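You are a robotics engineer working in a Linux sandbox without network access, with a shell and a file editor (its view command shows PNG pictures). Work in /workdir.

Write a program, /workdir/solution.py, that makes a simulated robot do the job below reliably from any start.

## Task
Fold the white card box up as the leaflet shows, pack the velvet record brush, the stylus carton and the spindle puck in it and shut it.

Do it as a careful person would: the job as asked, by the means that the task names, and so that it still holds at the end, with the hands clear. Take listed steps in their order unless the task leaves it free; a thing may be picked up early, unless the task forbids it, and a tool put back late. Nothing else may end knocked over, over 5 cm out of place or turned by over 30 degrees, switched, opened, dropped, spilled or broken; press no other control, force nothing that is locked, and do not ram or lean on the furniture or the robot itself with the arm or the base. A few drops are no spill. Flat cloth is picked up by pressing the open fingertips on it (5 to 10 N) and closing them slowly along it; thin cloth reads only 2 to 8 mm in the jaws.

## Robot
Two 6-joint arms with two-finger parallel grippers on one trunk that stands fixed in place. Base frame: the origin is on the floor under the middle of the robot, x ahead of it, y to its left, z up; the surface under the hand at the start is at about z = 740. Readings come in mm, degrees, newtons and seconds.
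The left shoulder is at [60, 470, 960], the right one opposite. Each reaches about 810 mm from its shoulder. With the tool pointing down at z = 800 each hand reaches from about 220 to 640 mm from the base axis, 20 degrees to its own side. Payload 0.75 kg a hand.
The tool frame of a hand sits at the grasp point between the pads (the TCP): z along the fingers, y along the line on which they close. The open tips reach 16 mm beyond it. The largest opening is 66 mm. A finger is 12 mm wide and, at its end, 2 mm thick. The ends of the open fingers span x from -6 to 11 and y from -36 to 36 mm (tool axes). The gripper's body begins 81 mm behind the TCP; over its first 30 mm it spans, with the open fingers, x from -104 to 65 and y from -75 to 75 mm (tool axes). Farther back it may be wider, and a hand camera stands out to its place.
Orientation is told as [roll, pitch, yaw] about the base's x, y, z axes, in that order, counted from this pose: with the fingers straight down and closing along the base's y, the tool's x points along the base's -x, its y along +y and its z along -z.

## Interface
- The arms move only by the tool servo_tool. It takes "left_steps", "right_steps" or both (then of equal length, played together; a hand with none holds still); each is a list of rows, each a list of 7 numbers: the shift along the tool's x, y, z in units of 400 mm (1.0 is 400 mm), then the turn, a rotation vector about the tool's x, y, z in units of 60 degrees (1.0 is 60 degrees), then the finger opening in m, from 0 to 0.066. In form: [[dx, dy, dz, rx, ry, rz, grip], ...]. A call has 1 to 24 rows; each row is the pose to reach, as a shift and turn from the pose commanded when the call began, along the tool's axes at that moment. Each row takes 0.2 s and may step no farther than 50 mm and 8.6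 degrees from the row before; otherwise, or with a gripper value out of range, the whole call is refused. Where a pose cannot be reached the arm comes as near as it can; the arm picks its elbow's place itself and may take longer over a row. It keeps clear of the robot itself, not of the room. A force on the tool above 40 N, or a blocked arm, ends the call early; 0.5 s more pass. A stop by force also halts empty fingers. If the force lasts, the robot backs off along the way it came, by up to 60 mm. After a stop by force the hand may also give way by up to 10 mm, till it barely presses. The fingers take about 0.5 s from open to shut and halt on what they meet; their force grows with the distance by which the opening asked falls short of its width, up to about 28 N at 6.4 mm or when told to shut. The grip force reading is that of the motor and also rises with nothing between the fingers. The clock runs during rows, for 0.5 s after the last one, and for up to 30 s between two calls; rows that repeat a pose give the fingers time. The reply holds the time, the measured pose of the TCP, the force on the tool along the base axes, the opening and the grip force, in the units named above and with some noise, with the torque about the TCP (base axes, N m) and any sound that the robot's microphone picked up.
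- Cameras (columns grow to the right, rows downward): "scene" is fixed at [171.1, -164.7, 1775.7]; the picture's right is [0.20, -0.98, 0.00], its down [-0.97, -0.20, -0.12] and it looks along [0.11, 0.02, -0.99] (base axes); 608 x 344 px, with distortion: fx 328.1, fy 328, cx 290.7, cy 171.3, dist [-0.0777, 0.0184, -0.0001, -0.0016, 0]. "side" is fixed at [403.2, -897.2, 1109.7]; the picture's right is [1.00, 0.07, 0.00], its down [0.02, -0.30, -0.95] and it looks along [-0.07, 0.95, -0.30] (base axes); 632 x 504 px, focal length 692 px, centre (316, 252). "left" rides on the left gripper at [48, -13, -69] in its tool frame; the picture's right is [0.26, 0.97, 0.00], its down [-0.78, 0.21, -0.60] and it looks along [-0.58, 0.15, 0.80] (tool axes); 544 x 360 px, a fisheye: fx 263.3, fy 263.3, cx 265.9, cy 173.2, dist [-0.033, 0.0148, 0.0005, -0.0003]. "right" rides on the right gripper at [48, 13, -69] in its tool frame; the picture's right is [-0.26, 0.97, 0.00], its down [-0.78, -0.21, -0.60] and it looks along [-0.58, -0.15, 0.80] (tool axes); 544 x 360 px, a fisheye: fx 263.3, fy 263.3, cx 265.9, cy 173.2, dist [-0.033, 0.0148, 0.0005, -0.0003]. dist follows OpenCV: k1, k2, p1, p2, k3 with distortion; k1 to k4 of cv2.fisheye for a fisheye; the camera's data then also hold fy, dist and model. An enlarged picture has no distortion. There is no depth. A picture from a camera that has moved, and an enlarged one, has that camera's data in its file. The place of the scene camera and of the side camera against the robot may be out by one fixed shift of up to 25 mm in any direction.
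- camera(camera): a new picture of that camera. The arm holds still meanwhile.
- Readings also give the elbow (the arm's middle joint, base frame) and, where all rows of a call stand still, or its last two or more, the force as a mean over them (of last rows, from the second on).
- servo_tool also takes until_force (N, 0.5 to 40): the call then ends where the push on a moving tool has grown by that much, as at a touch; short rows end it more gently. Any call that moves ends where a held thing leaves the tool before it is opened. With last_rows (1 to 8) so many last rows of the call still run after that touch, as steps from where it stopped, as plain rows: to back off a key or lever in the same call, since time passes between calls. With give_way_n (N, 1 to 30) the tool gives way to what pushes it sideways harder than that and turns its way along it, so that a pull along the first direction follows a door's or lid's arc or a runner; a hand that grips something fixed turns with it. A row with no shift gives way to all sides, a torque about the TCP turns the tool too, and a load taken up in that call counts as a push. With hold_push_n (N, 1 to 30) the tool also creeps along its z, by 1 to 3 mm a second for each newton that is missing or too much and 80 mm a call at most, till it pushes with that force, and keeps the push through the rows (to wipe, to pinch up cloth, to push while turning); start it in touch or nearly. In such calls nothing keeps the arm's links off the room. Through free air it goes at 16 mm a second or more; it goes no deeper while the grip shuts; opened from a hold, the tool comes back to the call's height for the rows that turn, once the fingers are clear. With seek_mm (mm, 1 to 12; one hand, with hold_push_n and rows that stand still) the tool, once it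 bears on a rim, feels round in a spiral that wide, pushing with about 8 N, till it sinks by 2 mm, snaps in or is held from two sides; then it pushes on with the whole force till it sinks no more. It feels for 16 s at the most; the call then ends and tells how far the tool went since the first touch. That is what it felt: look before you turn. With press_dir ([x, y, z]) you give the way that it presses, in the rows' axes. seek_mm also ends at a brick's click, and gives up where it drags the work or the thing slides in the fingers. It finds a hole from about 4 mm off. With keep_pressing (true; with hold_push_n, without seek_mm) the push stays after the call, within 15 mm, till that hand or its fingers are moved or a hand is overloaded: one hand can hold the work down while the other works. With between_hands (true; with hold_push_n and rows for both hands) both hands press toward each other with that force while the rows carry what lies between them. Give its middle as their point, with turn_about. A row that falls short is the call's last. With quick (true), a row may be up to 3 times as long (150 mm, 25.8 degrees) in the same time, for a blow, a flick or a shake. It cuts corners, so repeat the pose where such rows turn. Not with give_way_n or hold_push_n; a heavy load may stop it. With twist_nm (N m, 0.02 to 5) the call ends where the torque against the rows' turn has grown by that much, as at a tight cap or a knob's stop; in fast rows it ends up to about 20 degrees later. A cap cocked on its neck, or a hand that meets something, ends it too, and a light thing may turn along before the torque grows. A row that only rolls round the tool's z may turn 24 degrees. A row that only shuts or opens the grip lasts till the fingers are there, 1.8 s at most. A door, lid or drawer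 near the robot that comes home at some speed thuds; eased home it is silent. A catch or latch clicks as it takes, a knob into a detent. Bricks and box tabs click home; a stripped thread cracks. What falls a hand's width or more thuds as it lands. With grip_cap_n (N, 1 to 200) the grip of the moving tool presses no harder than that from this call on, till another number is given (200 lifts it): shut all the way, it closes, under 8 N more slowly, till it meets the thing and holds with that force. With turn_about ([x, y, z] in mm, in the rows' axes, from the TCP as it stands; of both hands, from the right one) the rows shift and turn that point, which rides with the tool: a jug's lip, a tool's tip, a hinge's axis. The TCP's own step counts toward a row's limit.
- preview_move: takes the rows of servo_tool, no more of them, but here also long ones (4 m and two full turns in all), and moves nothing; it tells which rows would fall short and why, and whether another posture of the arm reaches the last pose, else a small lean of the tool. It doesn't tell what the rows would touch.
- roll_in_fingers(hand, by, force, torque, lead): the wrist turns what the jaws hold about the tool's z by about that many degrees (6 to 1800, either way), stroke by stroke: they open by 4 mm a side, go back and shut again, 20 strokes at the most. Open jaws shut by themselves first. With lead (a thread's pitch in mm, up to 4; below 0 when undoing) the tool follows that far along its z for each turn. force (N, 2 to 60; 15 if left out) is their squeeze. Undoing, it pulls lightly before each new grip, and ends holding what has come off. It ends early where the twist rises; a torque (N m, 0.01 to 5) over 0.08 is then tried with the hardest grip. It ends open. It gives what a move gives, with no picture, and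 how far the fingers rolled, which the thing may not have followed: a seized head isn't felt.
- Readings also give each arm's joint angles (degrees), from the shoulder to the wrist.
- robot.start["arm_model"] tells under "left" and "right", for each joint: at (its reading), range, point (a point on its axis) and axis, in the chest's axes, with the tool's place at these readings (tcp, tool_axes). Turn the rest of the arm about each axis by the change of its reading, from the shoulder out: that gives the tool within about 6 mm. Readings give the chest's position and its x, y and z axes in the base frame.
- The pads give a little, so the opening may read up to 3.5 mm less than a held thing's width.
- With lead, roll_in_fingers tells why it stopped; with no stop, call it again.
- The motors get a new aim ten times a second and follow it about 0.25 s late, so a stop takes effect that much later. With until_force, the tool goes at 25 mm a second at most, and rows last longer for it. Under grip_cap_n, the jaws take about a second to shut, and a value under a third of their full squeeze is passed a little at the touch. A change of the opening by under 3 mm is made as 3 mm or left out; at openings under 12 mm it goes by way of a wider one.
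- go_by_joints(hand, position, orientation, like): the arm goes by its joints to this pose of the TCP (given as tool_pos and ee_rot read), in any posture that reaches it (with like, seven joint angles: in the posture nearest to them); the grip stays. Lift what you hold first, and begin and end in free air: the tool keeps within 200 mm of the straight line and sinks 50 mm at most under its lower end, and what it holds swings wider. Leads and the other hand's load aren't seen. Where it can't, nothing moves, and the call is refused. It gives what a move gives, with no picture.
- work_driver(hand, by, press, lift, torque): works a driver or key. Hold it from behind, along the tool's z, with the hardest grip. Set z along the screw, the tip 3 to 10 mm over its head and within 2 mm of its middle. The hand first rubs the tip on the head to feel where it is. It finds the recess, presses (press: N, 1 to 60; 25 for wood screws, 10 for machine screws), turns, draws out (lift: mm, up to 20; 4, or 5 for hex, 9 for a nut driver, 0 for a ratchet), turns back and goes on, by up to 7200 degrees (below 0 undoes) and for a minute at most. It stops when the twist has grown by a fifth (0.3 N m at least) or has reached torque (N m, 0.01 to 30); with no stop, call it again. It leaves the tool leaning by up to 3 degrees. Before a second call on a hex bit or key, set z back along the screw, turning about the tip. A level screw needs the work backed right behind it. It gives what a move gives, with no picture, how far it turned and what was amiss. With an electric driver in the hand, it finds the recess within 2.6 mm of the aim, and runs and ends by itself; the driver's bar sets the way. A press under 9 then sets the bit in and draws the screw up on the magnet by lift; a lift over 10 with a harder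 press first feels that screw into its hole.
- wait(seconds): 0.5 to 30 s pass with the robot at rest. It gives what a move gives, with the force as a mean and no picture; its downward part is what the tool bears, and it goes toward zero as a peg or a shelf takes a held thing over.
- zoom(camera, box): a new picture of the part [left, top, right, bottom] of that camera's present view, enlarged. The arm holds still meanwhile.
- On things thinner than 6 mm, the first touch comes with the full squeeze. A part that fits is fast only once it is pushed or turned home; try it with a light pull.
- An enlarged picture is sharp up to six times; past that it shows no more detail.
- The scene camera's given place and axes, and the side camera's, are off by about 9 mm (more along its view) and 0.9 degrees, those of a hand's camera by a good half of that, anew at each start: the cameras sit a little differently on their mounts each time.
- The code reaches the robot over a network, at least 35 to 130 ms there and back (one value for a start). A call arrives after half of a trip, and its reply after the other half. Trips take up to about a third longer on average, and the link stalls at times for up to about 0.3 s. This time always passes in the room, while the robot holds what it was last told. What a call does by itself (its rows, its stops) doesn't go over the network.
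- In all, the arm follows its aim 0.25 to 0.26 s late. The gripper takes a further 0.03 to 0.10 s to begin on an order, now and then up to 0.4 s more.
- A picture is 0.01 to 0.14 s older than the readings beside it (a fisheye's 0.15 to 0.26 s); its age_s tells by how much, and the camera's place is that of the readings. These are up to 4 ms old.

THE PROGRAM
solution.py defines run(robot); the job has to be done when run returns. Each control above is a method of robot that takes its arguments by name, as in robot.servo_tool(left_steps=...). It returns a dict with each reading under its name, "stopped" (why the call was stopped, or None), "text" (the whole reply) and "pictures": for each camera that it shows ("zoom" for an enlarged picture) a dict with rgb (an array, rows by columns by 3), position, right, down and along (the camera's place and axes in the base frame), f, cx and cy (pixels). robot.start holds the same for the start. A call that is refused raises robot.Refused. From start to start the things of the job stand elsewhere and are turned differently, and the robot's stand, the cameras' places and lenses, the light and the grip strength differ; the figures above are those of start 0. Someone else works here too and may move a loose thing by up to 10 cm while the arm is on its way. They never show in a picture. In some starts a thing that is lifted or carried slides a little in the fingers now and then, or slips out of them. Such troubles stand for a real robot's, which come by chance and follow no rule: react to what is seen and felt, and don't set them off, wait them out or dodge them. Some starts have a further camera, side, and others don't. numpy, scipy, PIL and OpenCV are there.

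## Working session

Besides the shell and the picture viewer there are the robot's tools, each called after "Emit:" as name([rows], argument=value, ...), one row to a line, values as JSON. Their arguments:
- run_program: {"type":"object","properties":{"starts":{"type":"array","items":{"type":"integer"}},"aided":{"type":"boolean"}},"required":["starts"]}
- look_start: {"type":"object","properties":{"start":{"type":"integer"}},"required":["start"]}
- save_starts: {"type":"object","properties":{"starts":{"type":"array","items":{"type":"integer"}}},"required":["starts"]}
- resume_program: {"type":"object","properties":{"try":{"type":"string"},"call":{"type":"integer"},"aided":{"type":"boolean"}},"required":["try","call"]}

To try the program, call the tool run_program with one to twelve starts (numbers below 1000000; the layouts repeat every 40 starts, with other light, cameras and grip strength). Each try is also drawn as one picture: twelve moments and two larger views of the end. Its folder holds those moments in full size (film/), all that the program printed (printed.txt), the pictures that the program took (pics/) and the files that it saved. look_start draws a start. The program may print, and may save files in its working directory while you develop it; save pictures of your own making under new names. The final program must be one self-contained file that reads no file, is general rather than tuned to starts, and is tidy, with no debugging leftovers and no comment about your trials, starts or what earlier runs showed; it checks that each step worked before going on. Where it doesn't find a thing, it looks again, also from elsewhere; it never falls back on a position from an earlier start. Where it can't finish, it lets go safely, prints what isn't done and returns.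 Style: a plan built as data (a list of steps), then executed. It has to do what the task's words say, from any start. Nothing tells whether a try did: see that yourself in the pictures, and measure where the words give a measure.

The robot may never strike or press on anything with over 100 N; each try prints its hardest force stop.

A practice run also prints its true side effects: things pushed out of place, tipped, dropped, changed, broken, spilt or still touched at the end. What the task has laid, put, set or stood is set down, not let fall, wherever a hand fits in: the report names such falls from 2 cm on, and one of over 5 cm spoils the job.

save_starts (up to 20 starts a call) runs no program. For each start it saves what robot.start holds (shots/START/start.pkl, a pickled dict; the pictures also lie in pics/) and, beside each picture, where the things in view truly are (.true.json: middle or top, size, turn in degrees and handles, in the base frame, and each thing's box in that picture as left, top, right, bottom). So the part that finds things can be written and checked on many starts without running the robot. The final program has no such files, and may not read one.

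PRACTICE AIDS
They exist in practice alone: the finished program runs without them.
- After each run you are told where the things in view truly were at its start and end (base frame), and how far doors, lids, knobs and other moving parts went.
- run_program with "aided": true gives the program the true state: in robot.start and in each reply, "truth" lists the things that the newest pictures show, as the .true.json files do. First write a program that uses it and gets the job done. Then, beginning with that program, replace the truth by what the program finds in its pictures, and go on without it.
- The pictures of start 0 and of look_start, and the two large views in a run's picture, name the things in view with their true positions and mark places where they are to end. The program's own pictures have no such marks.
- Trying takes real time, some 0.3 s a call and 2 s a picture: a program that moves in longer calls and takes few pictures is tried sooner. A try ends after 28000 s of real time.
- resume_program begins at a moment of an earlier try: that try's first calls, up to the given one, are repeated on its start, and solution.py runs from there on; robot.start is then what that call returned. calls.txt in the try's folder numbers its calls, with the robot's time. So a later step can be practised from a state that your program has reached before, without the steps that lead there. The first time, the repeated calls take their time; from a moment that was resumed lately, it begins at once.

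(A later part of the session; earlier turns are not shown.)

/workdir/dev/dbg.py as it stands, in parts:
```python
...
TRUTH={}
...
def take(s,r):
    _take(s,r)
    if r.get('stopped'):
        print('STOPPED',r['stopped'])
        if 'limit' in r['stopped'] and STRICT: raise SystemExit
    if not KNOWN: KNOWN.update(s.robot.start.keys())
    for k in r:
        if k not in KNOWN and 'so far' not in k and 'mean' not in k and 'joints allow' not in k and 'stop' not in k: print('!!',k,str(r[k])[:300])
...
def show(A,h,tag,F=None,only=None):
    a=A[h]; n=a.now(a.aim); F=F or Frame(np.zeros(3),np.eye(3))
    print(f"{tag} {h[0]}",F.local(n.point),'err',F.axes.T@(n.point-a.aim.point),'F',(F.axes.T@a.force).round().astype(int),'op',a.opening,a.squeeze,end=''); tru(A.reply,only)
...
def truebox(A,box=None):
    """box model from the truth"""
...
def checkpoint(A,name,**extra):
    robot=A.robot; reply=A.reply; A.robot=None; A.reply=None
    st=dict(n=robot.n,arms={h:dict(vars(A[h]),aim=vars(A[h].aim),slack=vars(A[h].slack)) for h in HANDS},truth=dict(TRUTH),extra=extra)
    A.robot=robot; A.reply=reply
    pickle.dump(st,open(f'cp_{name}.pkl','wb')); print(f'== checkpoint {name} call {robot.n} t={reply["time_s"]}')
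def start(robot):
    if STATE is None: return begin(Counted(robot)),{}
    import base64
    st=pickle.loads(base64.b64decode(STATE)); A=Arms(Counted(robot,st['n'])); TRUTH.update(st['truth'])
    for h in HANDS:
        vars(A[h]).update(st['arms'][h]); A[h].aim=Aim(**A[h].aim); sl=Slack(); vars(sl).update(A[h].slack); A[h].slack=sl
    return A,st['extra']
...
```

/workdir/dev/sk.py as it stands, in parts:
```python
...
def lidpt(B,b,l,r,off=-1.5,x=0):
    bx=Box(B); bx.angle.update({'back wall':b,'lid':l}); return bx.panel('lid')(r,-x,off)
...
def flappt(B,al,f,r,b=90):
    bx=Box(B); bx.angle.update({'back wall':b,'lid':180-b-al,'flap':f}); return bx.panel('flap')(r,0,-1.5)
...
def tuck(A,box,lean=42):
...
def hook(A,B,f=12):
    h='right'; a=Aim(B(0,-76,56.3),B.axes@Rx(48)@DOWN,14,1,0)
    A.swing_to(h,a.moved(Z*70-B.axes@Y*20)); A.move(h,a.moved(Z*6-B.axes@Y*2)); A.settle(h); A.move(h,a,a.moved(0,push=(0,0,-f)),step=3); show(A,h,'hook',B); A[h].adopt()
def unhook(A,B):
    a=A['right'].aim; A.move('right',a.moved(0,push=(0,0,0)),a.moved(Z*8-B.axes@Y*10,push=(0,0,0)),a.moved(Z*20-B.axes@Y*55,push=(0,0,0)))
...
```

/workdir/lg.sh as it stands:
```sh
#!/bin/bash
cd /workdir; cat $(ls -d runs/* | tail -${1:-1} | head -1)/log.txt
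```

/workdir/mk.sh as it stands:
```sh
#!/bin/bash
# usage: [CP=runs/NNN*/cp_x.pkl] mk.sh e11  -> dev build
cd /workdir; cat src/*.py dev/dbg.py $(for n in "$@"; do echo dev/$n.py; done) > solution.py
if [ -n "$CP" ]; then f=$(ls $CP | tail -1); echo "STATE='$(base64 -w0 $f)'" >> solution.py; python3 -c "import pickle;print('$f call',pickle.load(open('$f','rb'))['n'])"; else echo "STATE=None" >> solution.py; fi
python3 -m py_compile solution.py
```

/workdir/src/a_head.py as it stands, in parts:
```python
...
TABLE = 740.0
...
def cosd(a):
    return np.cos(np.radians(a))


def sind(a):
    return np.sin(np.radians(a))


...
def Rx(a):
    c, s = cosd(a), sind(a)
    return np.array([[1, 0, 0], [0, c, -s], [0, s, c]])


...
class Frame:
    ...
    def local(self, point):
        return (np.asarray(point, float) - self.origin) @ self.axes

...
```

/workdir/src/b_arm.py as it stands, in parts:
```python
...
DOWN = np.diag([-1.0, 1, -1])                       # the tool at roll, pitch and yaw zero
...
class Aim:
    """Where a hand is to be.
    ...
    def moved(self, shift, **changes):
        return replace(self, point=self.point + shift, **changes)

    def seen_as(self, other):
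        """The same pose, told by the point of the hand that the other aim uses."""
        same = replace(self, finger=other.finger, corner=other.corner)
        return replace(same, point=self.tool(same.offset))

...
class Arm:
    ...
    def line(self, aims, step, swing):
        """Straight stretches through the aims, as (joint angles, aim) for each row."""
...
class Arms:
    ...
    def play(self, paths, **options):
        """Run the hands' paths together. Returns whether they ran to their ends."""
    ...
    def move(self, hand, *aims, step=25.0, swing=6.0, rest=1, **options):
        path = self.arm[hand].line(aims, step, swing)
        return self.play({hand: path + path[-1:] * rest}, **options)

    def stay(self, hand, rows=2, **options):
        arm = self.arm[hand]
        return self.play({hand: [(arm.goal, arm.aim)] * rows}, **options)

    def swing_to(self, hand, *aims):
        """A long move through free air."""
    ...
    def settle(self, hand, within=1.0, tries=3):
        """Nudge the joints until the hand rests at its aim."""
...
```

Emit:
resume_program(try="045_start8", call=339, aided=true)

```text
start 8: the program ran to its end; ended at 866 s after 44 calls; force stops 0; side effects: none; picture: runs/049_start8/film.png
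truly, at the start (base frame, mm): white card box middle [343.0, 69.0, 741.0], turned 3.0 degrees; velvet record brush middle [423.0, -366.0, 750.0], turned -64.0 degrees; white card box inside top [342.0, 71.0, 743.0], turned 3.0 degrees; stylus carton middle [437.0, -241.0, 749.0], turned 93.0 degrees; spindle puck middle [465.0, -150.0, 748.0], turned 19.0 degrees; white card box back wall middle [336.0, 177.0, 741.0], turned to -0.0 degrees (shut 90.0, open 0.0); white card box left side middle [230.0, 62.0, 741.0], turned to -0.0 degrees (shut 90.0, open 0.0); white card box right side middle [456.0, 76.0, 741.0], turned to -0.0 degrees (shut 90.0, open 0.0); white card box front wall middle [349.0, -39.0, 741.0], turned to -0.0 degrees (shut 90.0, open 0.0); white card box left back ear middle [223.0, 170.0, 741.0], turned to 0.0 degrees (shut 90.0, open 0.0); white card box right back ear middle [449.0, 183.0, 741.0], turned to 0.0 degrees (shut 90.0, open 0.0); white card box wall top middle [351.0, -69.0, 741.0], turned to -0.0 degrees (shut 90.0, open 0.0); white card box left front ear middle [236.0, -45.0, 741.0], turned to -0.0 degrees (shut 90.0, open 0.0); white card box right front ear middle [462.0, -32.0, 741.0], turned to -0.0 degrees (shut 90.0, open 0.0); white card box inner wall middle [352.0, -98.0, 741.0], turned to -0.0 degrees (shut 90.0, open 0.0); white card box lid middle [330.0, 280.0, 741.0], turned to 0.0 degrees (shut 90.0, open 0.0)
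truly, at the end (base frame, mm): white card box middle [398.0, 4.0, 741.0], turned 4.0 degrees; velvet record brush middle [423.0, -366.0, 750.0], turned -64.0 degrees; white card box inside top [398.0, 6.0, 743.0], turned 4.0 degrees; stylus carton middle [437.0, -241.0, 749.0], turned 93.0 degrees; spindle puck middle [330.0, -302.0, 748.0], turned 15.0 degrees; white card box wall top middle [403.0, -74.0, 795.0], turned to 83.4 degrees (shut 90.0, open 0.0); white card box lid flap middle [384.0, 223.0, 903.0], turned to 55.5 degrees (shut 90.0, open 0.0); white card box front wall middle [403.0, -77.0, 768.0], turned to 89.5 degrees (shut 90.0, open 0.0); white card box inner wall middle [403.0, -70.0, 769.0], turned to 95.8 degrees (shut 90.0, open 0.0); white card box lid middle [387.0, 182.0, 821.0], turned to 30.3 degrees (shut 90.0, open 0.0); white card box right lid wing middle [469.0, 173.0, 837.0], turned to 91.9 degrees (shut 90.0, open 0.0); white card box left lid wing middle [305.0, 163.0, 837.0], turned to 87.5 degrees (shut 90.0, open 0.0); white card box right side middle [484.0, 10.0, 768.0], turned to 90.0 degrees (shut 90.0, open 0.0); white card box left side middle [311.0, -1.0, 768.0], turned to 89.7 degrees (shut 90.0, open 0.0); white card box back wall middle [391.0, 111.0, 751.0], turned to 21.7 degrees (shut 90.0, open 0.0); white card box right back ear middle [450.0, 83.0, 768.0], turned to 96.6 degrees (shut 90.0, open 0.0)
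truly, parts that move: white card box back wall turns from 90 (shut) to 0 (open) degrees: -0 at the start, -0 to 52.8 on the way, 21.7 at the end; white card box left side turns from 90 (shut) to 0 (open) degrees: -0 at the start, -0 to 89.7 on the way, 89.7 at the end; white card box right side turns from 90 (shut) to 0 (open) degrees: -0 at the start, -0 to 90 on the way, 90 at the end; white card box front wall turns from 90 (shut) to 0 (open) degrees: -0 at the start, -0 to 90.5 on the way, 89.5 at the end; white card box left back ear turns from 90 (shut) to 0 (open) degrees: 0 at the start, 0 to 169.6 on the way, 96.4 at the end; white card box right back ear turns from 90 (shut) to 0 (open) degrees: 0 at the start, 0 to 168.6 on the way, 96.6 at the end; white card box wall top turns from 90 (shut) to 0 (open) degrees: -0 at the start, -0 to 83.4 on the way, 83.4 at the end; white card box left front ear turns from 90 (shut) to 0 (open) degrees: -0 at the start, -0 to -0 on the way, -0 at the end
```

```bash
cd /workdir; ./lg.sh
```

```text
hook r [  0.4 -76.   56. ] err [ 0.4 -0.  -0.3] F [ 4  1 10] op 15.2 3.4 | 
pass2 l [55.8 59.  10.5] err [ 0.8  1.4 -0.5] F [-10  10   2] op 66.0 0.1 | RBE=123.2 RS=90.0
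near l [55.8 58.7 10.7] err [ 0.8  1.  -0.3] F [10 -8 -5] op 34.6 0.1 | RBE=123.7 RS=90.0
squeezed 11 l [77.6 42.5 10.9] err [-0.1  1.2 -0.1] F [-9 10  2] op 11.2 0.4 | box=(395, 4, 742, 5, 0) RBE=168.6 WT=81.2 FW=90.1 RS=90.0
back l [52.9 93.5 11.5] err [1.1 0.9 0.5] F [10 -9 -5] op 66.0 0.0 | box=(395, 4, 741, 5, 0) RBE=96.8 RS=90.0
done l [ 51.6 106.2  84.4] err [-0.4  1.2 -0.6] F [ 6 -4 -5] op 66.0 0.0 | RBE=96.8 RS=90.0
pass2 l [-53.4  58.8  12. ] err [1.6 1.1 1. ] F [-2  8  3] op 66.0 0.1 | LBE=121.9 LS=89.6
near l [-52.3  58.   11.9] err [2.7 0.4 0.9] F [-5  8  4] op 36.6 0.0 | box=(395, 4, 742, 5, 0) LBE=121.4 LS=89.6
squeezed 11 l [-74.9  41.   11.3] err [ 2.8 -0.4  0.3] F [-4  7  3] op 11.2 0.3 | box=(397, 3, 741, 4, 0) LBE=169.6 WT=81.7 IW=97.4 LS=89.7
back l [-49.   91.8  12.1] err [ 2.8 -0.8  1.1] F [ 5 -7 -5] op 66.0 0.0 | LBE=96.5 LS=89.7
done l [-47.5 104.3  86.9] err [ 4.5 -0.7  1.9] F [ 5 -8 -5] op 66.0 0.1 | LBE=96.5 LS=89.7
== checkpoint ears call 364 t=819.9
before l [  0.6 313.2   3.9] err [ 0.6 -0.8 -0.1] F [-6  0  6] op 0.0 0.0 | FL=55.4 LID=-0.0
touch l [  0.4 291.8   3. ] err [ 0.4 -0.2 -1. ] F [-5  4  5] op 0.0 0.2 | FL=64.8 LID=-0.0
pass1 l [  1.3 228.8 131. ] err [1.3 1.3 0.3] F [ 0  4 -5] op 0.0 0.0 | WT=82.6 FL=55.8 IW=96.5 LID=40.1
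off l [  2.  295.2  56. ] err [ 2.  -0.1  3.2] F [ 4 -1 -2] op 0.0 0.0 | box=(398, 3, 742, 4, 0) FL=55.6 LID=14.3
under l [  0.4 275.7  15.1] err [ 0.4 -0.2 -0. ] F [-6  2  4] op 0.0 0.2 | FL=55.6 LID=14.3
8,22 l [  0.2 259.5  61.8] err [ 0.2 -0.4  0.3] F [ 7  0 -6] op 0.0 0.0 | box=(398, 3, 741, 4, 0) FL=55.6 LID=24.6 BW=5.2
18,25 l [  0.2 237.8  98.8] err [ 0.2  0.4 -0. ] F [ 2  1 -8] op 0.0 0.0 | box=(398, 3, 742, 4, 0) FL=55.5 LID=32.2 BW=11.2
30,28 l [  0.7 203.7 134.7] err [ 0.7  1.2 -1. ] F [ 0  2 -8] op 0.0 0.1 | WT=83.3 FL=55.5 IW=95.8 LID=39.3 BW=19.7
45,32 l [  1.  151.3 165.3] err [ 1.   1.3 -1. ] F [ 1  1 -6] op 0.0 0.0 | FL=55.5 LID=47.5 BW=32.4
60,37 l [  1.8  93.9 179.3] err [1.8 0.4 0.7] F [-6  7  1] op 0.0 0.0 | FL=55.5 LID=54.1 BW=46.4
72,40 l [  2.3  49.4 176.8] err [ 2.3 -0.1  1. ] F [-3  4  3] op 0.0 0.0 | FL=55.5 LID=63.7 BW=52.7
dwell l [  2.5  48.9 176.5] err [ 2.5 -0.6  0.7] F [-1  2  2] op 0.0 0.1 | box=(398, 3, 741, 4, 0) FL=55.5 LID=63.7 BW=52.8
back l [  0.9 225.3 124.6] err [ 0.9 -0.6  1.1] F [0 0 4] op 0.0 0.1 | FL=55.5 LID=30.7 BW=22.0
free l [  0.1 275.7 124.4] err [ 0.1 -0.2  0.8] F [ 8 -2 -6] op 0.0 0.1 | FL=55.5 LID=30.7
== checkpoint lidup call 383 t=865.4
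```

```bash
cd /workdir
cat >> dev/sk.py <<'EOF'
def sweep1(A,box,lean=48):
    h='left'; B=box.frame; N=['BW','LID']; R=B.axes@Rx(-lean)@DOWN; face=115-lean
    def P(b,l,r):
        if b+l<face: p=lidpt(B,b,l,154)-B.axes@np.array([0,cosd(face),sind(face)])*(154-r)+B.axes@Y*1.5
        else: p=lidpt(B,b,l,r)+B.axes@Y*1.2
        p[2]=max(p[2],TABLE+4); return Aim(p,R,0,-1,0)
    a=Aim(B(0,304,4),R,0,-1,0)
    A.swing_to(h,a.moved(B.axes@Y*20+Z*70)); A.move(h,a.moved(B.axes@Y*10)); A.settle(h)
    A.move(h,a,Aim(B(0,292,4),R,0,-1,0),step=4)
    A.move(h,*[P(0,l,154) for l in (5,10,20,30,42)],P(6,48,154),step=8); show(A,h,'pass1',B,N)
    A.move(h,P(0,42,154),P(0,30,154),P(0,20,154),P(0,20,154).moved(B.axes@Y*14),step=10); show(A,h,'off',B,N)
    a=P(TRUTH['BW'],TRUTH['LID'],127); A.move(h,a.moved(B.axes@Y*14),a,step=8)
    A.move(h,*[P(*x) for x in ((6,24,129),(13,30,130),(22,36,131),(34,42,132),(40,46,132))],step=10); show(A,h,'pass2',B,N)
    for x in ((38,48,80),(38,48,25),(50,44,25),(62,42,25),(76,42,25),(91,44,25)):
        A.move(h,P(*x),step=8); show(A,h,f'{x}',B,N)
    A.stay(h,10); show(A,h,'dwell',B,N)
    A.move(h,*[P(*x) for x in ((75,35,25),(60,30,25),(47,25,25))],step=10); show(A,h,'back',B,N)
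    A.move(h,A[h].aim.moved(B.axes@Y*60+Z*10)); show(A,h,'free',B,N)
def lower_lid(A,box,lean=42):
    h='left'; B=box.frame; N=['BW','LID','FL','RW','LW']; R=B.axes@Rx(-lean)@DOWN; face=115-lean
    P=lambda b,l,r,span=66: Aim(lidpt(B,b,l,r)+B.axes@Y*1.2,R,span,-1,0)
    hook(A,B)
    b0,l0=TRUTH['BW'],TRUTH['LID']; a=P(b0,l0,45)
    A.swing_to(h,a.moved(B.axes@Y*50+Z*10)); A.move(h,a,step=10); show(A,h,'touch',B,N)
    for b,l,r in ((60,32,45),(75,39,46),(91,46,48)):
        A.move(h,P(b,l,r),step=8); show(A,h,f'{b},{l},{r}',B,N)
    for l,r in ((52,49),(57,50)):
        A.move(h,P(91,l,r),step=4); show(A,h,f'{l}',B,N)
    unhook(A,B); show(A,h,f'unhooked',B,N)
    for l in (62,67):
        A.move(h,P(91,l,50),step=4); show(A,h,f'{l}',B,N)
    A.move(h,P(91,67,50,62),step=4); show(A,h,'backed',B,N)
EOF
cat > dev/e14.py <<'EOF'
def run(robot):
    A,_=start(robot); box=truebox(A); h='left'
    sweep1(A,box); unhook(A,box.frame); truebox(A,box); checkpoint(A,'lidup')
    if TRUTH['BW']<30: return
    lower_lid(A,box); truebox(A,box); checkpoint(A,'low')
    if TRUTH['BW']<80: return
    tuck(A,box); truebox(A,box)
EOF
CP='runs/049*/cp_ears.pkl' ./mk.sh sk e14
```

```text
runs/049_start8/cp_ears.pkl call 364
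```

Emit:
resume_program(try="049_start8", call=364, aided=true)

```text
start 8: the program ran to its end; ended at 927 s after 60 calls; force stops 0; side effects: care box lid is still touched; picture: runs/050_start8/film.png
truly, at the start (base frame, mm): white card box middle [343.0, 69.0, 741.0], turned 3.0 degrees; velvet record brush middle [423.0, -366.0, 750.0], turned -64.0 degrees; white card box inside top [342.0, 71.0, 743.0], turned 3.0 degrees; stylus carton middle [437.0, -241.0, 749.0], turned 93.0 degrees; spindle puck middle [465.0, -150.0, 748.0], turned 19.0 degrees; white card box back wall middle [336.0, 177.0, 741.0], turned to -0.0 degrees (shut 90.0, open 0.0); white card box left side middle [230.0, 62.0, 741.0], turned to -0.0 degrees (shut 90.0, open 0.0); white card box right side middle [456.0, 76.0, 741.0], turned to -0.0 degrees (shut 90.0, open 0.0); white card box front wall middle [349.0, -39.0, 741.0], turned to -0.0 degrees (shut 90.0, open 0.0); white card box left back ear middle [223.0, 170.0, 741.0], turned to 0.0 degrees (shut 90.0, open 0.0); white card box right back ear middle [449.0, 183.0, 741.0], turned to 0.0 degrees (shut 90.0, open 0.0); white card box wall top middle [351.0, -69.0, 741.0], turned to -0.0 degrees (shut 90.0, open 0.0); white card box left front ear middle [236.0, -45.0, 741.0], turned to -0.0 degrees (shut 90.0, open 0.0); white card box right front ear middle [462.0, -32.0, 741.0], turned to -0.0 degrees (shut 90.0, open 0.0); white card box inner wall middle [352.0, -98.0, 741.0], turned to -0.0 degrees (shut 90.0, open 0.0); white card box lid middle [330.0, 280.0, 741.0], turned to 0.0 degrees (shut 90.0, open 0.0)
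truly, at the end (base frame, mm): white card box middle [399.0, -34.0, 741.0], turned 3.0 degrees; velvet record brush middle [423.0, -366.0, 750.0], turned -64.0 degrees; white card box inside top [399.0, -32.0, 743.0], turned 3.0 degrees; stylus carton middle [437.0, -241.0, 749.0], turned 93.0 degrees; spindle puck middle [330.0, -302.0, 748.0], turned 15.0 degrees; white card box lid middle [393.0, 68.0, 859.0], turned to 46.0 degrees (shut 90.0, open 0.0); white card box wall top middle [404.0, -112.0, 795.0], turned to 83.5 degrees (shut 90.0, open 0.0); white card box front wall middle [404.0, -115.0, 768.0], turned to 89.5 degrees (shut 90.0, open 0.0); white card box inner wall middle [404.0, -108.0, 769.0], turned to 95.7 degrees (shut 90.0, open 0.0); white card box back wall middle [394.0, 64.0, 763.0], turned to 52.6 degrees (shut 90.0, open 0.0); white card box right lid wing middle [476.0, 52.0, 860.0], turned to 91.9 degrees (shut 90.0, open 0.0); white card box left lid wing middle [312.0, 43.0, 860.0], turned to 87.7 degrees (shut 90.0, open 0.0); white card box right back ear middle [452.0, 47.0, 768.0], turned to 91.4 degrees (shut 90.0, open 0.0); white card box left back ear middle [338.0, 41.0, 768.0], turned to 90.5 degrees (shut 90.0, open 0.0); white card box lid flap middle [395.0, 45.0, 953.0], turned to 25.1 degrees (shut 90.0, open 0.0); white card box right side middle [486.0, -29.0, 768.0], turned to 90.0 degrees (shut 90.0, open 0.0)
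truly, parts that move: white card box back wall turns from 90 (shut) to 0 (open) degrees: -0 at the start, -0 to 90.7 on the way, 52.6 at the end; white card box left side turns from 90 (shut) to 0 (open) degrees: -0 at the start, -0 to 89.7 on the way, 89.7 at the end; white card box right side turns from 90 (shut) to 0 (open) degrees: -0 at the start, -0 to 90 on the way, 90 at the end; white card box front wall turns from 90 (shut) to 0 (open) degrees: -0 at the start, -0 to 90.5 on the way, 89.5 at the end; white card box left back ear turns from 90 (shut) to 0 (open) degrees: 0 at the start, 0 to 169.6 on the way, 90.5 at the end; white card box right back ear turns from 90 (shut) to 0 (open) degrees: 0 at the start, 0 to 168.6 on the way, 91.4 at the end; white card box wall top turns from 90 (shut) to 0 (open) degrees: -0 at the start, -0 to 83.5 on the way, 83.5 at the end; white card box left front ear turns from 90 (shut) to 0 (open) degrees: -0 at the start, -0 to -0 on the way, -0 at the end
```

```bash
cd /workdir; ./lg.sh
```

```text
pass1 l [  2.  228.8 131.1] err [2.  1.2 0.4] F [ 1  1 -6] op 0.0 0.1 | box=(398, 3, 741, 4, 0) WT=82.9 IW=96.3 LID=39.6
off l [  1.6 294.8  55.7] err [ 1.6 -0.5  2.9] F [ 5 -2 -3] op 0.0 0.1 | box=(398, 3, 742, 4, 0) LID=14.0
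pass2 l [  0.7 134.7 167.9] err [0.7 0.6 0.7] F [-7  7  1] op 0.0 0.1 | box=(397, 3, 742, 4, 0) LID=45.0 BW=40.2
(38, 48, 80) l [  2.4 132.5 115.1] err [2.4 0.9 1.2] F [1 2 5] op 0.0 0.1 | box=(397, 3, 741, 4, 0) LID=45.8 IW=95.9 BW=39.0
(38, 48, 25) l [  1.8 129.1  59.6] err [1.8 1.3 0.6] F [-7  7  6] op 0.0 0.0 | WT=83.4 LID=42.0 BW=39.1 FL=55.1
(50, 44, 25) l [  2.  118.3  66.6] err [ 2.   1.6 -0.5] F [ 1  2 -6] op 0.0 0.1 | box=(397, 3, 742, 4, 0) LID=38.4 BW=50.0
(62, 42, 25) l [  1.7 104.9  72.9] err [ 1.7  1.8 -0.1] F [-1  4 -6] op 0.0 0.0 | LID=37.2 BW=61.6
(76, 42, 25) l [ 3.1 86.3 77.2] err [3.1 1.  1.5] F [-6  7  4] op 0.0 0.0 | box=(397, 3, 741, 4, 0) LID=37.1 BW=75.8
(91, 44, 25) l [ 2.3 66.5 75.2] err [2.3 1.2 1.9] F [-6 10  5] op 0.0 0.1 | LID=36.9 BW=90.7
dwell l [ 2.2 66.1 74.9] err [2.2 0.8 1.7] F [-5  8  4] op 0.0 0.0 | box=(397, 3, 742, 4, 0) LID=37.9 BW=90.7
back l [  1.2 127.6  64.4] err [ 1.2 -0.5  0.8] F [ 1 -1  4] op 0.0 0.1 | box=(397, 3, 741, 4, 0) LID=25.2 BW=52.4
free l [  1.  187.2  74.5] err [ 1.  -0.9  1. ] F [ 7 -5 -6] op 0.0 0.1 | LID=22.4 BW=41.3
== checkpoint lidup call 386 t=867.1
hook r [ -0.8 -76.3  55.4] err [-0.8 -0.3 -0.9] F [ 4  1 12] op 15.8 4.8 | box=(397, 4, 741, 4, 0) FW=89.9
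touch l [ -0.4 143.6  76.7] err [-0.4 -0.6  0.7] F [-6  4  4] op 66.0 0.0 | LID=26.9 BW=42.4 RW=91.9 LW=87.5
60,32,45 l [  0.5 109.2  92.7] err [0.5 0.  0.2] F [ 0  1 -5] op 65.7 0.0 | box=(397, 4, 742, 4, 0) LID=26.7 BW=62.7 RW=91.9 LW=87.5
75,39,46 l [ 0.5 79.8 95.9] err [0.5 0.6 0.6] F [-6  7  3] op 65.7 0.1 | LID=28.6 BW=79.7 RW=91.9 LW=87.5
91,46,48 l [ 0.9 50.1 88.3] err [ 0.9  2.3 -0.1] F [-6  9  3] op 65.3 0.1 | box=(397, 3, 743, 4, 1) FW=90.5 BW=90.7 LID=44.2 FL=55.1 RW=91.9 LW=87.5
52 l [ 1.4 44.7 85.3] err [1.4 1.1 0.1] F [-6 10  5] op 65.7 0.0 | BW=90.7 LID=51.4 FL=55.1 RW=91.9 LW=87.7
57 l [ 1.9 41.5 83.2] err [1.9 1.2 0.9] F [-6  9  6] op 65.7 0.1 | box=(397, 3, 742, 4, 0) FW=89.9 BW=90.7 LID=55.4 FL=55.1 RW=91.9 LW=87.8
unhooked l [ 1.4 39.1 84.2] err [ 1.4 -1.2  1.9] F [-4  7  5] op 66.0 0.5 | box=(397, -1, 741, 4, 0) BW=90.7 LID=53.1 FW=89.5 FL=55.1 RW=91.9 LW=87.7
62 l [ 1.7 36.8 82.2] err [ 1.7 -1.2  3.7] F [-6  8  6] op 66.0 0.3 | box=(398, -2, 741, 4, 0) BW=90.7 LID=55.5 FL=55.1 RW=91.9 LW=87.8
67 l [ 1.5 34.7 79.2] err [ 1.5 -1.3  4.5] F [-5  6  6] op 66.0 0.4 | BW=90.7 LID=60.0 FL=55.1 RW=91.9 LW=87.8
backed l [ 1.8 34.9 77.6] err [ 1.8 -1.2  3. ] F [-2  3  1] op 62.0 0.0 | box=(398, -3, 741, 4, 0) BW=90.7 LID=61.5 FL=55.1 RW=91.9 LW=87.8
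== checkpoint low call 402 t=889.4
touch r [  2.  -89.3  99.5] err [ 2.  -4.1 -2.2] F [ -8 -10   1] op 0.0 18.8 | box=(398, -4, 741, 4, 0) FL=66.6 BW=90.7 LID=59.4
24,70 r [  2.7 -84.8  96. ] err [ 2.7 -4.4 -2.9] F [-9 -9  0] op 0.0 18.8 | box=(399, -5, 741, 4, 0) FL=75.9 BW=90.7 LID=58.7
24,85 r [  2.8 -78.5  91.9] err [ 2.8 -3.6 -2.5] F [-8 -9  1] op 0.0 18.5 | FL=86.0 BW=90.7 LID=58.3
23,100 r [  2.7 -71.7  87.9] err [ 2.7 -2.6 -0.9] F [-8 -9  1] op 0.0 19.0 | FL=96.5 BW=90.7 LID=58.2
21,110 r [  2.7 -66.7  84.2] err [ 2.7 -1.2  1.5] F [-8 -8  2] op 0.0 19.1 | FL=103.2 BW=90.2 LID=59.3
17,109 r [  0.9 -68.5  72.2] err [ 0.9 -0.9 -0.3] F [ 0 -1  4] op 0.0 19.4 | box=(398, 0, 741, 3, 0) FL=93.9 BW=89.9 LID=62.9
13,104 r [  1.  -72.2  61.5] err [ 1.  -1.3 -0.7] F [2 1 4] op 0.0 19.2 | FL=84.8 BW=89.8 LID=63.1
follow l [ 5.  31.9 78.4] err [ 5.  -2.3 12. ] F [-6 12 11] op 66.0 1.4 | box=(400, -6, 741, 3, 0) FL=92.2 BW=90.7 LID=63.2
== checkpoint in call 414 t=904.8
off r [  0.4 -89.1  62.2] err [ 0.4 -3.2 -2. ] F [10  4 -6] op 0.0 19.3 | box=(399, -7, 741, 3, 0) FL=72.8 BW=90.6 LID=64.9
8 l [ 4.8 30.2 76.8] err [ 4.8 -3.3 13.8] F [-7 11 15] op 66.0 1.8 | box=(400, -7, 741, 3, 0) FL=71.6 BW=90.7 LID=65.1
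4 l [ 5.3 29.2 76.9] err [ 5.3 -3.8 17.4] F [-8 13 16] op 66.0 1.9 | box=(400, -8, 741, 3, 0) FL=71.5 BW=90.7 LID=65.1
0 l [ 5.7 28.2 76.5] err [ 5.7 -4.6 20.5] F [-8 14 18] op 66.0 2.4 | box=(401, -9, 741, 3, 0) FL=70.5 BW=90.7 LID=65.4
-3 l [ 6.1 27.6 76.6] err [ 6.1 -5.2 23.2] F [-8 15 22] op 66.0 1.4 | box=(401, -10, 741, 3, 0) FL=70.5 BW=90.7 LID=65.4
eased l [ 3.2 30.4 62.3] err [ 3.2 -2.4  5. ] F [ 4 -3 -5] op 65.3 0.3 | box=(399, -7, 741, 3, 0) BW=89.1 FL=25.0 LID=83.6
free l [ -0.1  72.5 118. ] err [-0.1 -0.3  0.6] F [ 7 -6 -5] op 65.3 0.0 | box=(399, -34, 741, 3, 0) LID=46.2 BW=53.2 RBE=91.4 LBE=90.5 FL=25.1
later l [ -0.9  73.6 119. ] err [-0.9  0.8  1.6] F [ 4 -4 -5] op 65.3 0.0 | LID=46.0 BW=52.6 FL=25.1
```

```bash
cd /workdir; cat >> dev/sk.py <<'EOF'
def tuck(A,box,lean=42,ra=42):
    h='right'; B=box.frame; N=['BW','LID','FL']; R=B.axes@Rx(35)@DOWN; RL=B.axes@Rx(-lean)@DOWN
    F=lambda al,f,r=27: Aim(flappt(B,al,f,r)-B.axes@Y*1.2,R,0,1,0)
    def P(al,gap=2.5,f=2):
        p=lidpt(B,90,90-al,ra)+B.axes@Y*1.2; return Aim(p,RL,min((83.1+gap-B.local(p)[1])/cosd(lean),66),-1,0,push=-Z*f)
    A.move('left',P(27,6),P(22,6),step=3); show(A,'left','22',B,N)
    A.move('left',P(22)); show(A,'left','backed',B,N)
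    al=180-TRUTH['BW']-TRUTH['LID']
    a=F(al,55); A.move(h,a.moved(-B.axes@Y*25+Z*5)); A.settle(h); A.move(h,a,step=5); show(A,h,'touch',B,N)
    for al,f in ((al+1,70),(al+1,85),(al,100),(21,110),(17,109),(13,104)):
        A.move(h,F(al,f),step=4); show(A,h,f'{al:.0f},{f}',B,N)
    A.move('left',P(12,8),step=4); show(A,'left','follow',B,N); checkpoint(A,'in')
    A.move(h,A[h].aim.moved(-B.axes@Y*15+Z*2),step=4); show(A,h,'off',B,N)
    for al,f in ((8,3),(4,4),(0,6),(0,12)):
        A.move('left',P(al,8,f),step=4); show(A,'left',f'{al}',B,N)
    A.move(h,A[h].aim.moved(-B.axes@Y*30+Z*40))
    A.move('left',A['left'].aim.moved(Z*2,span=66,push=(0,0,0)),step=2); show(A,'left','eased',B,N)
    A.move('left',A['left'].aim.moved(Z*60+B.axes@Y*40),step=5); show(A,'left','free',B,N)
    A.take(A.robot.wait(seconds=10)); show(A,'left','later',B,N)
EOF
cat > dev/e14.py <<'EOF'
def run(robot):
    A,_=start(robot); box=truebox(A); h='left'
    tuck(A,box); truebox(A,box)
EOF
CP='runs/050*/cp_low.pkl' ./mk.sh sk e14
```

```text
runs/050_start8/cp_low.pkl call 402
```

Emit:
resume_program(try="050_start8", call=402, aided=true)

```text
start 8: the program ran to its end; ended at 930 s after 25 calls; force stops 0; side effects: care box lid is still touched; picture: runs/051_start8/film.png
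truly, at the start (base frame, mm): white card box middle [343.0, 69.0, 741.0], turned 3.0 degrees; velvet record brush middle [423.0, -366.0, 750.0], turned -64.0 degrees; white card box inside top [342.0, 71.0, 743.0], turned 3.0 degrees; stylus carton middle [437.0, -241.0, 749.0], turned 93.0 degrees; spindle puck middle [465.0, -150.0, 748.0], turned 19.0 degrees; white card box back wall middle [336.0, 177.0, 741.0], turned to -0.0 degrees (shut 90.0, open 0.0); white card box left side middle [230.0, 62.0, 741.0], turned to -0.0 degrees (shut 90.0, open 0.0); white card box right side middle [456.0, 76.0, 741.0], turned to -0.0 degrees (shut 90.0, open 0.0); white card box front wall middle [349.0, -39.0, 741.0], turned to -0.0 degrees (shut 90.0, open 0.0); white card box left back ear middle [223.0, 170.0, 741.0], turned to 0.0 degrees (shut 90.0, open 0.0); white card box right back ear middle [449.0, 183.0, 741.0], turned to 0.0 degrees (shut 90.0, open 0.0); white card box wall top middle [351.0, -69.0, 741.0], turned to -0.0 degrees (shut 90.0, open 0.0); white card box left front ear middle [236.0, -45.0, 741.0], turned to -0.0 degrees (shut 90.0, open 0.0); white card box right front ear middle [462.0, -32.0, 741.0], turned to -0.0 degrees (shut 90.0, open 0.0); white card box inner wall middle [352.0, -98.0, 741.0], turned to -0.0 degrees (shut 90.0, open 0.0); white card box lid middle [330.0, 280.0, 741.0], turned to 0.0 degrees (shut 90.0, open 0.0)
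truly, at the end (base frame, mm): white card box middle [397.0, -13.0, 741.0], turned 3.0 degrees; velvet record brush middle [423.0, -366.0, 750.0], turned -64.0 degrees; white card box inside top [397.0, -11.0, 743.0], turned 3.0 degrees; stylus carton middle [437.0, -241.0, 749.0], turned 93.0 degrees; spindle puck middle [330.0, -302.0, 748.0], turned 15.0 degrees; white card box lid middle [392.0, 76.0, 858.0], turned to 52.0 degrees (shut 90.0, open 0.0); white card box wall top middle [401.0, -91.0, 795.0], turned to 83.7 degrees (shut 90.0, open 0.0); white card box back wall middle [392.0, 84.0, 763.0], turned to 55.0 degrees (shut 90.0, open 0.0); white card box right lid wing middle [475.0, 60.0, 855.0], turned to 91.1 degrees (shut 90.0, open 0.0); white card box front wall middle [402.0, -95.0, 768.0], turned to 89.5 degrees (shut 90.0, open 0.0); white card box inner wall middle [401.0, -88.0, 769.0], turned to 95.4 degrees (shut 90.0, open 0.0); white card box left lid wing middle [311.0, 51.0, 855.0], turned to 87.7 degrees (shut 90.0, open 0.0); white card box right back ear middle [450.0, 69.0, 768.0], turned to 89.3 degrees (shut 90.0, open 0.0); white card box left back ear middle [336.0, 62.0, 768.0], turned to 88.9 degrees (shut 90.0, open 0.0); white card box left front ear middle [344.0, -95.0, 768.0], turned to 89.6 degrees (shut 90.0, open 0.0); white card box lid flap middle [394.0, 43.0, 950.0], turned to 12.7 degrees (shut 90.0, open 0.0)
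truly, parts that move: white card box back wall turns from 90 (shut) to 0 (open) degrees: -0 at the start, -0 to 90.7 on the way, 55 at the end; white card box left side turns from 90 (shut) to 0 (open) degrees: -0 at the start, -0 to 89.7 on the way, 89.7 at the end; white card box right side turns from 90 (shut) to 0 (open) degrees: -0 at the start, -0 to 90 on the way, 90 at the end; white card box front wall turns from 90 (shut) to 0 (open) degrees: -0 at the start, -0 to 90.5 on the way, 89.5 at the end; white card box left back ear turns from 90 (shut) to 0 (open) degrees: 0 at the start, 0 to 96.5 on the way, 88.9 at the end; white card box right back ear turns from 90 (shut) to 0 (open) degrees: 0 at the start, 0 to 96.7 on the way, 89.3 at the end; white card box wall top turns from 90 (shut) to 0 (open) degrees: -0 at the start, -0 to 83.7 on the way, 83.7 at the end; white card box left front ear turns from 90 (shut) to 0 (open) degrees: -0 at the start, -0 to 90 on the way, 89.6 at the end
```

```bash
cd /workdir; ./lg.sh
```

```text
22 l [ 1.  43.9 75. ] err [ 1.  -0.5  3.4] F [-4  5  7] op 59.7 1.0 | BW=90.7 LID=62.2 FL=55.1
backed l [ 1.2 44.2 74. ] err [ 1.2 -0.2  2.3] F [-5  7  3] op 55.8 0.5 | box=(398, -4, 741, 4, 0) BW=90.7 LID=63.0 FL=55.1
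touch r [  1.2 -82.5 112.1] err [ 1.2 -0.3  0.9] F [-9 -6  3] op 0.0 19.7 | box=(398, -6, 741, 4, 0) FL=56.6 BW=90.7 LID=61.8
27,70 r [  1.5 -79.  108.9] err [ 1.5 -1.6  0.9] F [-8 -7  2] op 0.0 19.4 | FL=65.7 BW=90.6 LID=61.8
27,85 r [  1.8 -74.2 104. ] err [ 1.8 -1.8  0.8] F [-8 -9  3] op 0.0 19.1 | FL=81.1 BW=90.6 LID=61.9
26,100 r [  3.1 -69.1  98.8] err [ 3.1 -2.2  1.5] F [-8 -8  4] op 0.0 20.4 | box=(398, -5, 741, 4, 0) FL=93.4 BW=89.6 LID=64.0
21,110 r [  2.5 -68.5  83.3] err [ 2.5 -3.   0.5] F [ 3 -1  4] op 0.0 19.4 | box=(398, -3, 741, 4, 0) FL=94.2 BW=86.2 LID=70.3
17,109 r [  0.6 -69.4  72.2] err [ 0.6 -1.8 -0.4] F [ 2 -1  4] op 0.0 19.6 | FL=97.5 BW=86.2 LID=70.3
13,104 r [  0.4 -72.6  61.9] err [ 0.4 -1.7 -0.3] F [2 0 4] op 0.0 20.0 | FL=90.3 BW=86.4 LID=70.3
follow l [ 1.7 36.5 76.8] err [ 1.7 -5.6 12.1] F [-2  1 12] op 66.0 0.1 | FL=86.8 BW=88.7 LID=67.1
== checkpoint in call 417 t=907.6
off r [  0.5 -90.3  62.1] err [ 0.5 -4.5 -2.1] F [10  4 -7] op 0.0 19.3 | FL=59.6 BW=86.2 LID=72.9 RBE=95.9 LBE=95.6
8 l [ 2.1 37.3 73.6] err [ 2.1 -4.1 11.7] F [-6  7 16] op 66.0 0.2 | FL=57.3 BW=86.3 LID=73.4 RBE=94.9 LBE=94.5
4 l [ 2.1 36.5 73.6] err [ 2.1 -4.5 14.7] F [-6  9 17] op 66.0 0.7 | box=(399, -3, 741, 4, 0) FL=56.6 BW=86.9 LID=73.0
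0 l [ 2.6 36.  73.2] err [ 2.6 -4.8 17.2] F [-8 12 21] op 66.0 0.4 | FL=55.8 BW=87.5 LID=72.7
0 l [ 2.7 36.7 72.7] err [ 2.7 -4.1 16.7] F [ 0  6 22] op 66.0 0.5 | FL=52.5 BW=86.6 LID=74.3
eased l [ 0.5 39.  61.2] err [ 0.5 -1.8  3.2] F [ 1 -1 -4] op 66.0 0.1 | box=(397, 2, 741, 3, 0) BW=87.8 RBE=89.5 LID=86.6 LBE=89.5 FL=12.5 RW=91.1
free l [  0.   80.5 118.1] err [ 0.  -0.3  0.1] F [ 7 -6 -6] op 66.0 0.1 | box=(397, -13, 742, 3, 0) LID=52.3 BW=55.4 LBE=88.9 FL=12.7
later l [ -0.6  81.3 119.6] err [-0.6  0.5  1.6] F [ 4 -3 -5] op 66.0 0.0 | box=(397, -13, 741, 3, 0) LID=52.0 BW=55.0 FL=12.7
```

```bash
cd /workdir
cat >> dev/sk.py <<'EOF'
def both(A,L,R,n=None,rest=2,step=4):
    pl=A['left'].line(L,step,3); pr=A['right'].line(R,step,3); n=max(len(pl),len(pr))
    st=lambda p:[p[min(int((i+1)*len(p)/n-1e-9),len(p)-1)] for i in range(n)]+p[-1:]*rest
    return A.play({'left':st(pl),'right':st(pr)})
def tuck(A,box,span=62,zb=42,rf=30):
    h='right'; B=box.frame; N=['BW','LID','FL']; R=B.axes@Rx(35)@DOWN
    F=lambda al,f,p=0: Aim(flappt(B,al,f,rf)-B.axes@Y*1.2,R,0,1,0,push=B.axes@np.array([0,sind(f-al),-cosd(f-al)])*p)
    def P(al,py=0,pz=3):
        lean=al+np.degrees(np.arcsin(((56.1-zb)*cosd(al)-2*sind(al))/span))
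        return Aim(B(0,83.3,zb),B.axes@Rx(-lean)@DOWN,span,1,0,push=B.axes@[0,-py,-pz]).seen_as(Aim(0,0,span,-1,0))
    A.move('left',P(27,1),P(21,2),step=3,swing=2); show(A,'left','21',B,N)
    A.settle('left'); show(A,'left','settled',B,N)
    al=21
    a=F(al,55); A.move(h,a.moved(-B.axes@Y*25+Z*5)); A.settle(h); A.move(h,a,step=5); show(A,h,'touch',B,N)
    for al,f,p in ((22,70,3),(22,85,4),(22,100,5),(21,112,6),(17,110,6),(13.5,106,6)):
        both(A,[P(al,2+p,3+p*.6)],[F(al,f,p)]); show(A,h,f'{al:.0f},{f}',B,N); show(A,'left','   ',B)
    checkpoint(A,'in')
    both(A,[P(12,2,5)],[F(13.5,106,0).moved(-B.axes@Y*14+Z*2)]); show(A,h,'off',B,N)
    A.move(h,A[h].aim.moved(-B.axes@Y*30+Z*30))
    for al,f in ((8,8),(4,10),(0,10),(-3,12)):
        A.move('left',P(al,3,f),step=4,swing=2); show(A,'left',f'{al}',B,N)
    A.move('left',A['left'].aim.moved(Z*2+B.axes@Y*2,push=(0,0,0)),step=2); show(A,'left','eased',B,N)
    A.move('left',A['left'].aim.moved(Z*60+B.axes@Y*30),step=5); show(A,'left','free',B,N)
    A.take(A.robot.wait(seconds=10)); show(A,'left','later',B,N)
EOF
CP='runs/050*/cp_low.pkl' ./mk.sh sk e14
```

```text
runs/050_start8/cp_low.pkl call 402
```

Emit:
resume_program(try="050_start8", call=402, aided=true)

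```text
start 8: the program ran to its end; ended at 933 s after 26 calls; force stops 0; side effects: care box lid is still touched; picture: runs/052_start8/film.png
truly, at the start (base frame, mm): white card box middle [343.0, 69.0, 741.0], turned 3.0 degrees; velvet record brush middle [423.0, -366.0, 750.0], turned -64.0 degrees; white card box inside top [342.0, 71.0, 743.0], turned 3.0 degrees; stylus carton middle [437.0, -241.0, 749.0], turned 93.0 degrees; spindle puck middle [465.0, -150.0, 748.0], turned 19.0 degrees; white card box back wall middle [336.0, 177.0, 741.0], turned to -0.0 degrees (shut 90.0, open 0.0); white card box left side middle [230.0, 62.0, 741.0], turned to -0.0 degrees (shut 90.0, open 0.0); white card box right side middle [456.0, 76.0, 741.0], turned to -0.0 degrees (shut 90.0, open 0.0); white card box front wall middle [349.0, -39.0, 741.0], turned to -0.0 degrees (shut 90.0, open 0.0); white card box left back ear middle [223.0, 170.0, 741.0], turned to 0.0 degrees (shut 90.0, open 0.0); white card box right back ear middle [449.0, 183.0, 741.0], turned to 0.0 degrees (shut 90.0, open 0.0); white card box wall top middle [351.0, -69.0, 741.0], turned to -0.0 degrees (shut 90.0, open 0.0); white card box left front ear middle [236.0, -45.0, 741.0], turned to -0.0 degrees (shut 90.0, open 0.0); white card box right front ear middle [462.0, -32.0, 741.0], turned to -0.0 degrees (shut 90.0, open 0.0); white card box inner wall middle [352.0, -98.0, 741.0], turned to -0.0 degrees (shut 90.0, open 0.0); white card box lid middle [330.0, 280.0, 741.0], turned to 0.0 degrees (shut 90.0, open 0.0)
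truly, at the end (base frame, mm): white card box middle [400.0, -38.0, 742.0], turned 3.0 degrees; velvet record brush middle [423.0, -366.0, 750.0], turned -64.0 degrees; white card box inside top [400.0, -37.0, 743.0], turned 3.0 degrees; stylus carton middle [437.0, -241.0, 749.0], turned 93.0 degrees; spindle puck middle [330.0, -302.0, 748.0], turned 15.0 degrees; white card box lid middle [395.0, 51.0, 858.0], turned to 52.6 degrees (shut 90.0, open 0.0); white card box wall top middle [404.0, -117.0, 795.0], turned to 83.5 degrees (shut 90.0, open 0.0); white card box front wall middle [405.0, -120.0, 768.0], turned to 89.5 degrees (shut 90.0, open 0.0); white card box inner wall middle [404.0, -113.0, 769.0], turned to 95.7 degrees (shut 90.0, open 0.0); white card box right lid wing middle [477.0, 35.0, 855.0], turned to 91.9 degrees (shut 90.0, open 0.0); white card box left front ear middle [347.0, -120.0, 768.0], turned to 89.6 degrees (shut 90.0, open 0.0); white card box left lid wing middle [313.0, 25.0, 855.0], turned to 87.7 degrees (shut 90.0, open 0.0); white card box back wall middle [394.0, 59.0, 763.0], turned to 55.0 degrees (shut 90.0, open 0.0); white card box lid flap middle [397.0, 7.0, 937.0], turned to 55.3 degrees (shut 90.0, open 0.0); white card box right back ear middle [452.0, 43.0, 768.0], turned to 90.5 degrees (shut 90.0, open 0.0); white card box left back ear middle [338.0, 37.0, 768.0], turned to 89.2 degrees (shut 90.0, open 0.0)
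truly, parts that move: white card box back wall turns from 90 (shut) to 0 (open) degrees: -0 at the start, -0 to 90.7 on the way, 55 at the end; white card box left side turns from 90 (shut) to 0 (open) degrees: -0 at the start, -0 to 89.7 on the way, 89.7 at the end; white card box right side turns from 90 (shut) to 0 (open) degrees: -0 at the start, -0 to 90 on the way, 90 at the end; white card box front wall turns from 90 (shut) to 0 (open) degrees: -0 at the start, -0 to 89.5 on the way, 89.5 at the end; white card box left back ear turns from 90 (shut) to 0 (open) degrees: 0 at the start, 0 to 96.5 on the way, 89.2 at the end; white card box right back ear turns from 90 (shut) to 0 (open) degrees: 0 at the start, 0 to 96.8 on the way, 90.5 at the end; white card box wall top turns from 90 (shut) to 0 (open) degrees: -0 at the start, -0 to 83.5 on the way, 83.5 at the end; white card box left front ear turns from 90 (shut) to 0 (open) degrees: -0 at the start, -0 to 89.6 on the way, 89.6 at the end
```

```bash
cd /workdir; ./lg.sh
```

```text
21 l [-0.4 30.  76.8] err [-0.4 -1.1  1.4] F [-6  9  4] op 62.0 0.2 | box=(396, -14, 741, 4, 0) BW=90.7 LID=61.9 FL=55.1
settled l [-0.6 32.2 73.6] err [-0.6  1.2 -1.8] F [ 7 -8 -3] op 62.0 0.6 | BW=90.6 FL=55.1 LID=64.8
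touch r [  2.  -92.9  92.4] err [ 2.  -3.6 -1.8] F [-8 -9  2] op 0.0 18.5 | box=(398, -15, 741, 4, 0) FL=80.2 BW=90.7 LID=59.7
22,70 r [  0.9 -85.1  89.3] err [ 0.9 -1.3 -1.7] F [-8 -8  1] op 0.0 18.3 | box=(397, -16, 741, 4, 0) FL=93.3 BW=90.6 LID=58.7
    l [ 0.2 31.3 77.9] err [ 0.2 -0.3  1.7] F [ 6 -2  1] op 62.0 0.2 | 
22,85 r [ -0.3 -76.9  85.7] err [-0.3  0.7 -0.5] F [-7 -8  2] op 0.0 18.6 | box=(396, -16, 741, 3, 0) FL=104.1 BW=90.0 LID=59.3
    l [-0.6 30.3 78.6] err [-0.6 -1.3  2.4] F [-2  4  2] op 62.0 0.1 | 
22,100 r [ -0.8 -67.8  83.1] err [-0.8  2.5 -0.1] F [-8 -9  2] op 0.0 18.9 | box=(396, -17, 741, 3, 0) FL=116.5 BW=89.9 LID=59.5
    l [-1.  29.9 78.5] err [-1.  -1.7  2.4] F [-3  6  5] op 62.4 0.9 | 
21,112 r [ -1.2 -60.9  80.7] err [-1.2  3.6  0.9] F [-7 -9  1] op 0.0 19.3 | box=(396, -18, 741, 3, 0) FL=128.1 BW=90.7 LID=59.9
    l [-1.  27.8 77.8] err [-1.  -3.2  2.4] F [-5 11  8] op 62.0 0.1 | 
17,110 r [ -1.8 -65.2  70.1] err [-1.8  1.8  0.6] F [ 2 -2  4] op 0.0 19.2 | box=(395, -19, 741, 3, 0) FL=126.0 BW=90.1 LID=65.1
    l [-1.4 25.5 74.5] err [-1.4 -3.6  2.4] F [-6 10  8] op 62.0 0.2 | 
14,106 r [ -1.8 -69.8  59.4] err [-1.8 -0.1 -1.1] F [ 1 -4  4] op 0.0 18.8 | FL=121.6 BW=90.3 LID=69.3
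    l [-1.6 24.2 71.3] err [-1.6 -3.3  2.2] F [-6 11  8] op 61.7 0.1 | 
== checkpoint in call 418 t=909.8
off r [ -1.2 -85.3  60. ] err [-1.2 -1.6 -2.4] F [ 8  5 -7] op 0.0 19.2 | box=(396, -19, 741, 3, 0) FL=102.9 BW=90.2 LID=70.0
8 l [-0.7 25.  61.9] err [-0.7 -0.3 -2.1] F [-5  7  7] op 62.4 0.1 | box=(396, -18, 741, 3, 0) BW=88.2 FL=58.5 RBE=94.0 LID=84.0 LBE=93.7
4 l [-0.9 23.1 59.7] err [-0.9 -0.9 -0.4] F [-5  8  9] op 62.4 1.6 | BW=90.1 FL=47.9 LID=84.8
0 l [-0.9 22.2 58.6] err [-0.9 -0.7  2.5] F [-7 11 13] op 62.0 0.1 | BW=90.6 FL=39.6 LID=85.5
-3 l [-1.1 22.2 58.3] err [-1.1 -0.1  5.3] F [-8 14 17] op 61.4 0.0 | box=(396, -19, 741, 3, 0) BW=90.7 FL=34.8 LID=86.0 RBE=95.8 LBE=95.7
eased l [ 1.6 22.4 60.2] err [ 1.6 -1.9  5.2] F [-2  1 -3] op 62.0 0.2 | box=(399, -18, 741, 3, 0) BW=90.4 FL=50.9 LID=84.1 RBE=96.8 LBE=96.5
free l [  0.8  56.4 113.3] err [ 0.8  2.1 -1.7] F [  7 -11  -3] op 62.0 0.1 | box=(400, -38, 742, 3, 0) LID=52.9 BW=55.7 FL=55.3 RBE=90.5 LBE=89.2
later l [  0.6  57.7 115. ] err [ 0.6  3.4 -0. ] F [ 5 -6 -3] op 62.0 0.0 | LID=52.6 BW=55.0 FL=55.3
```

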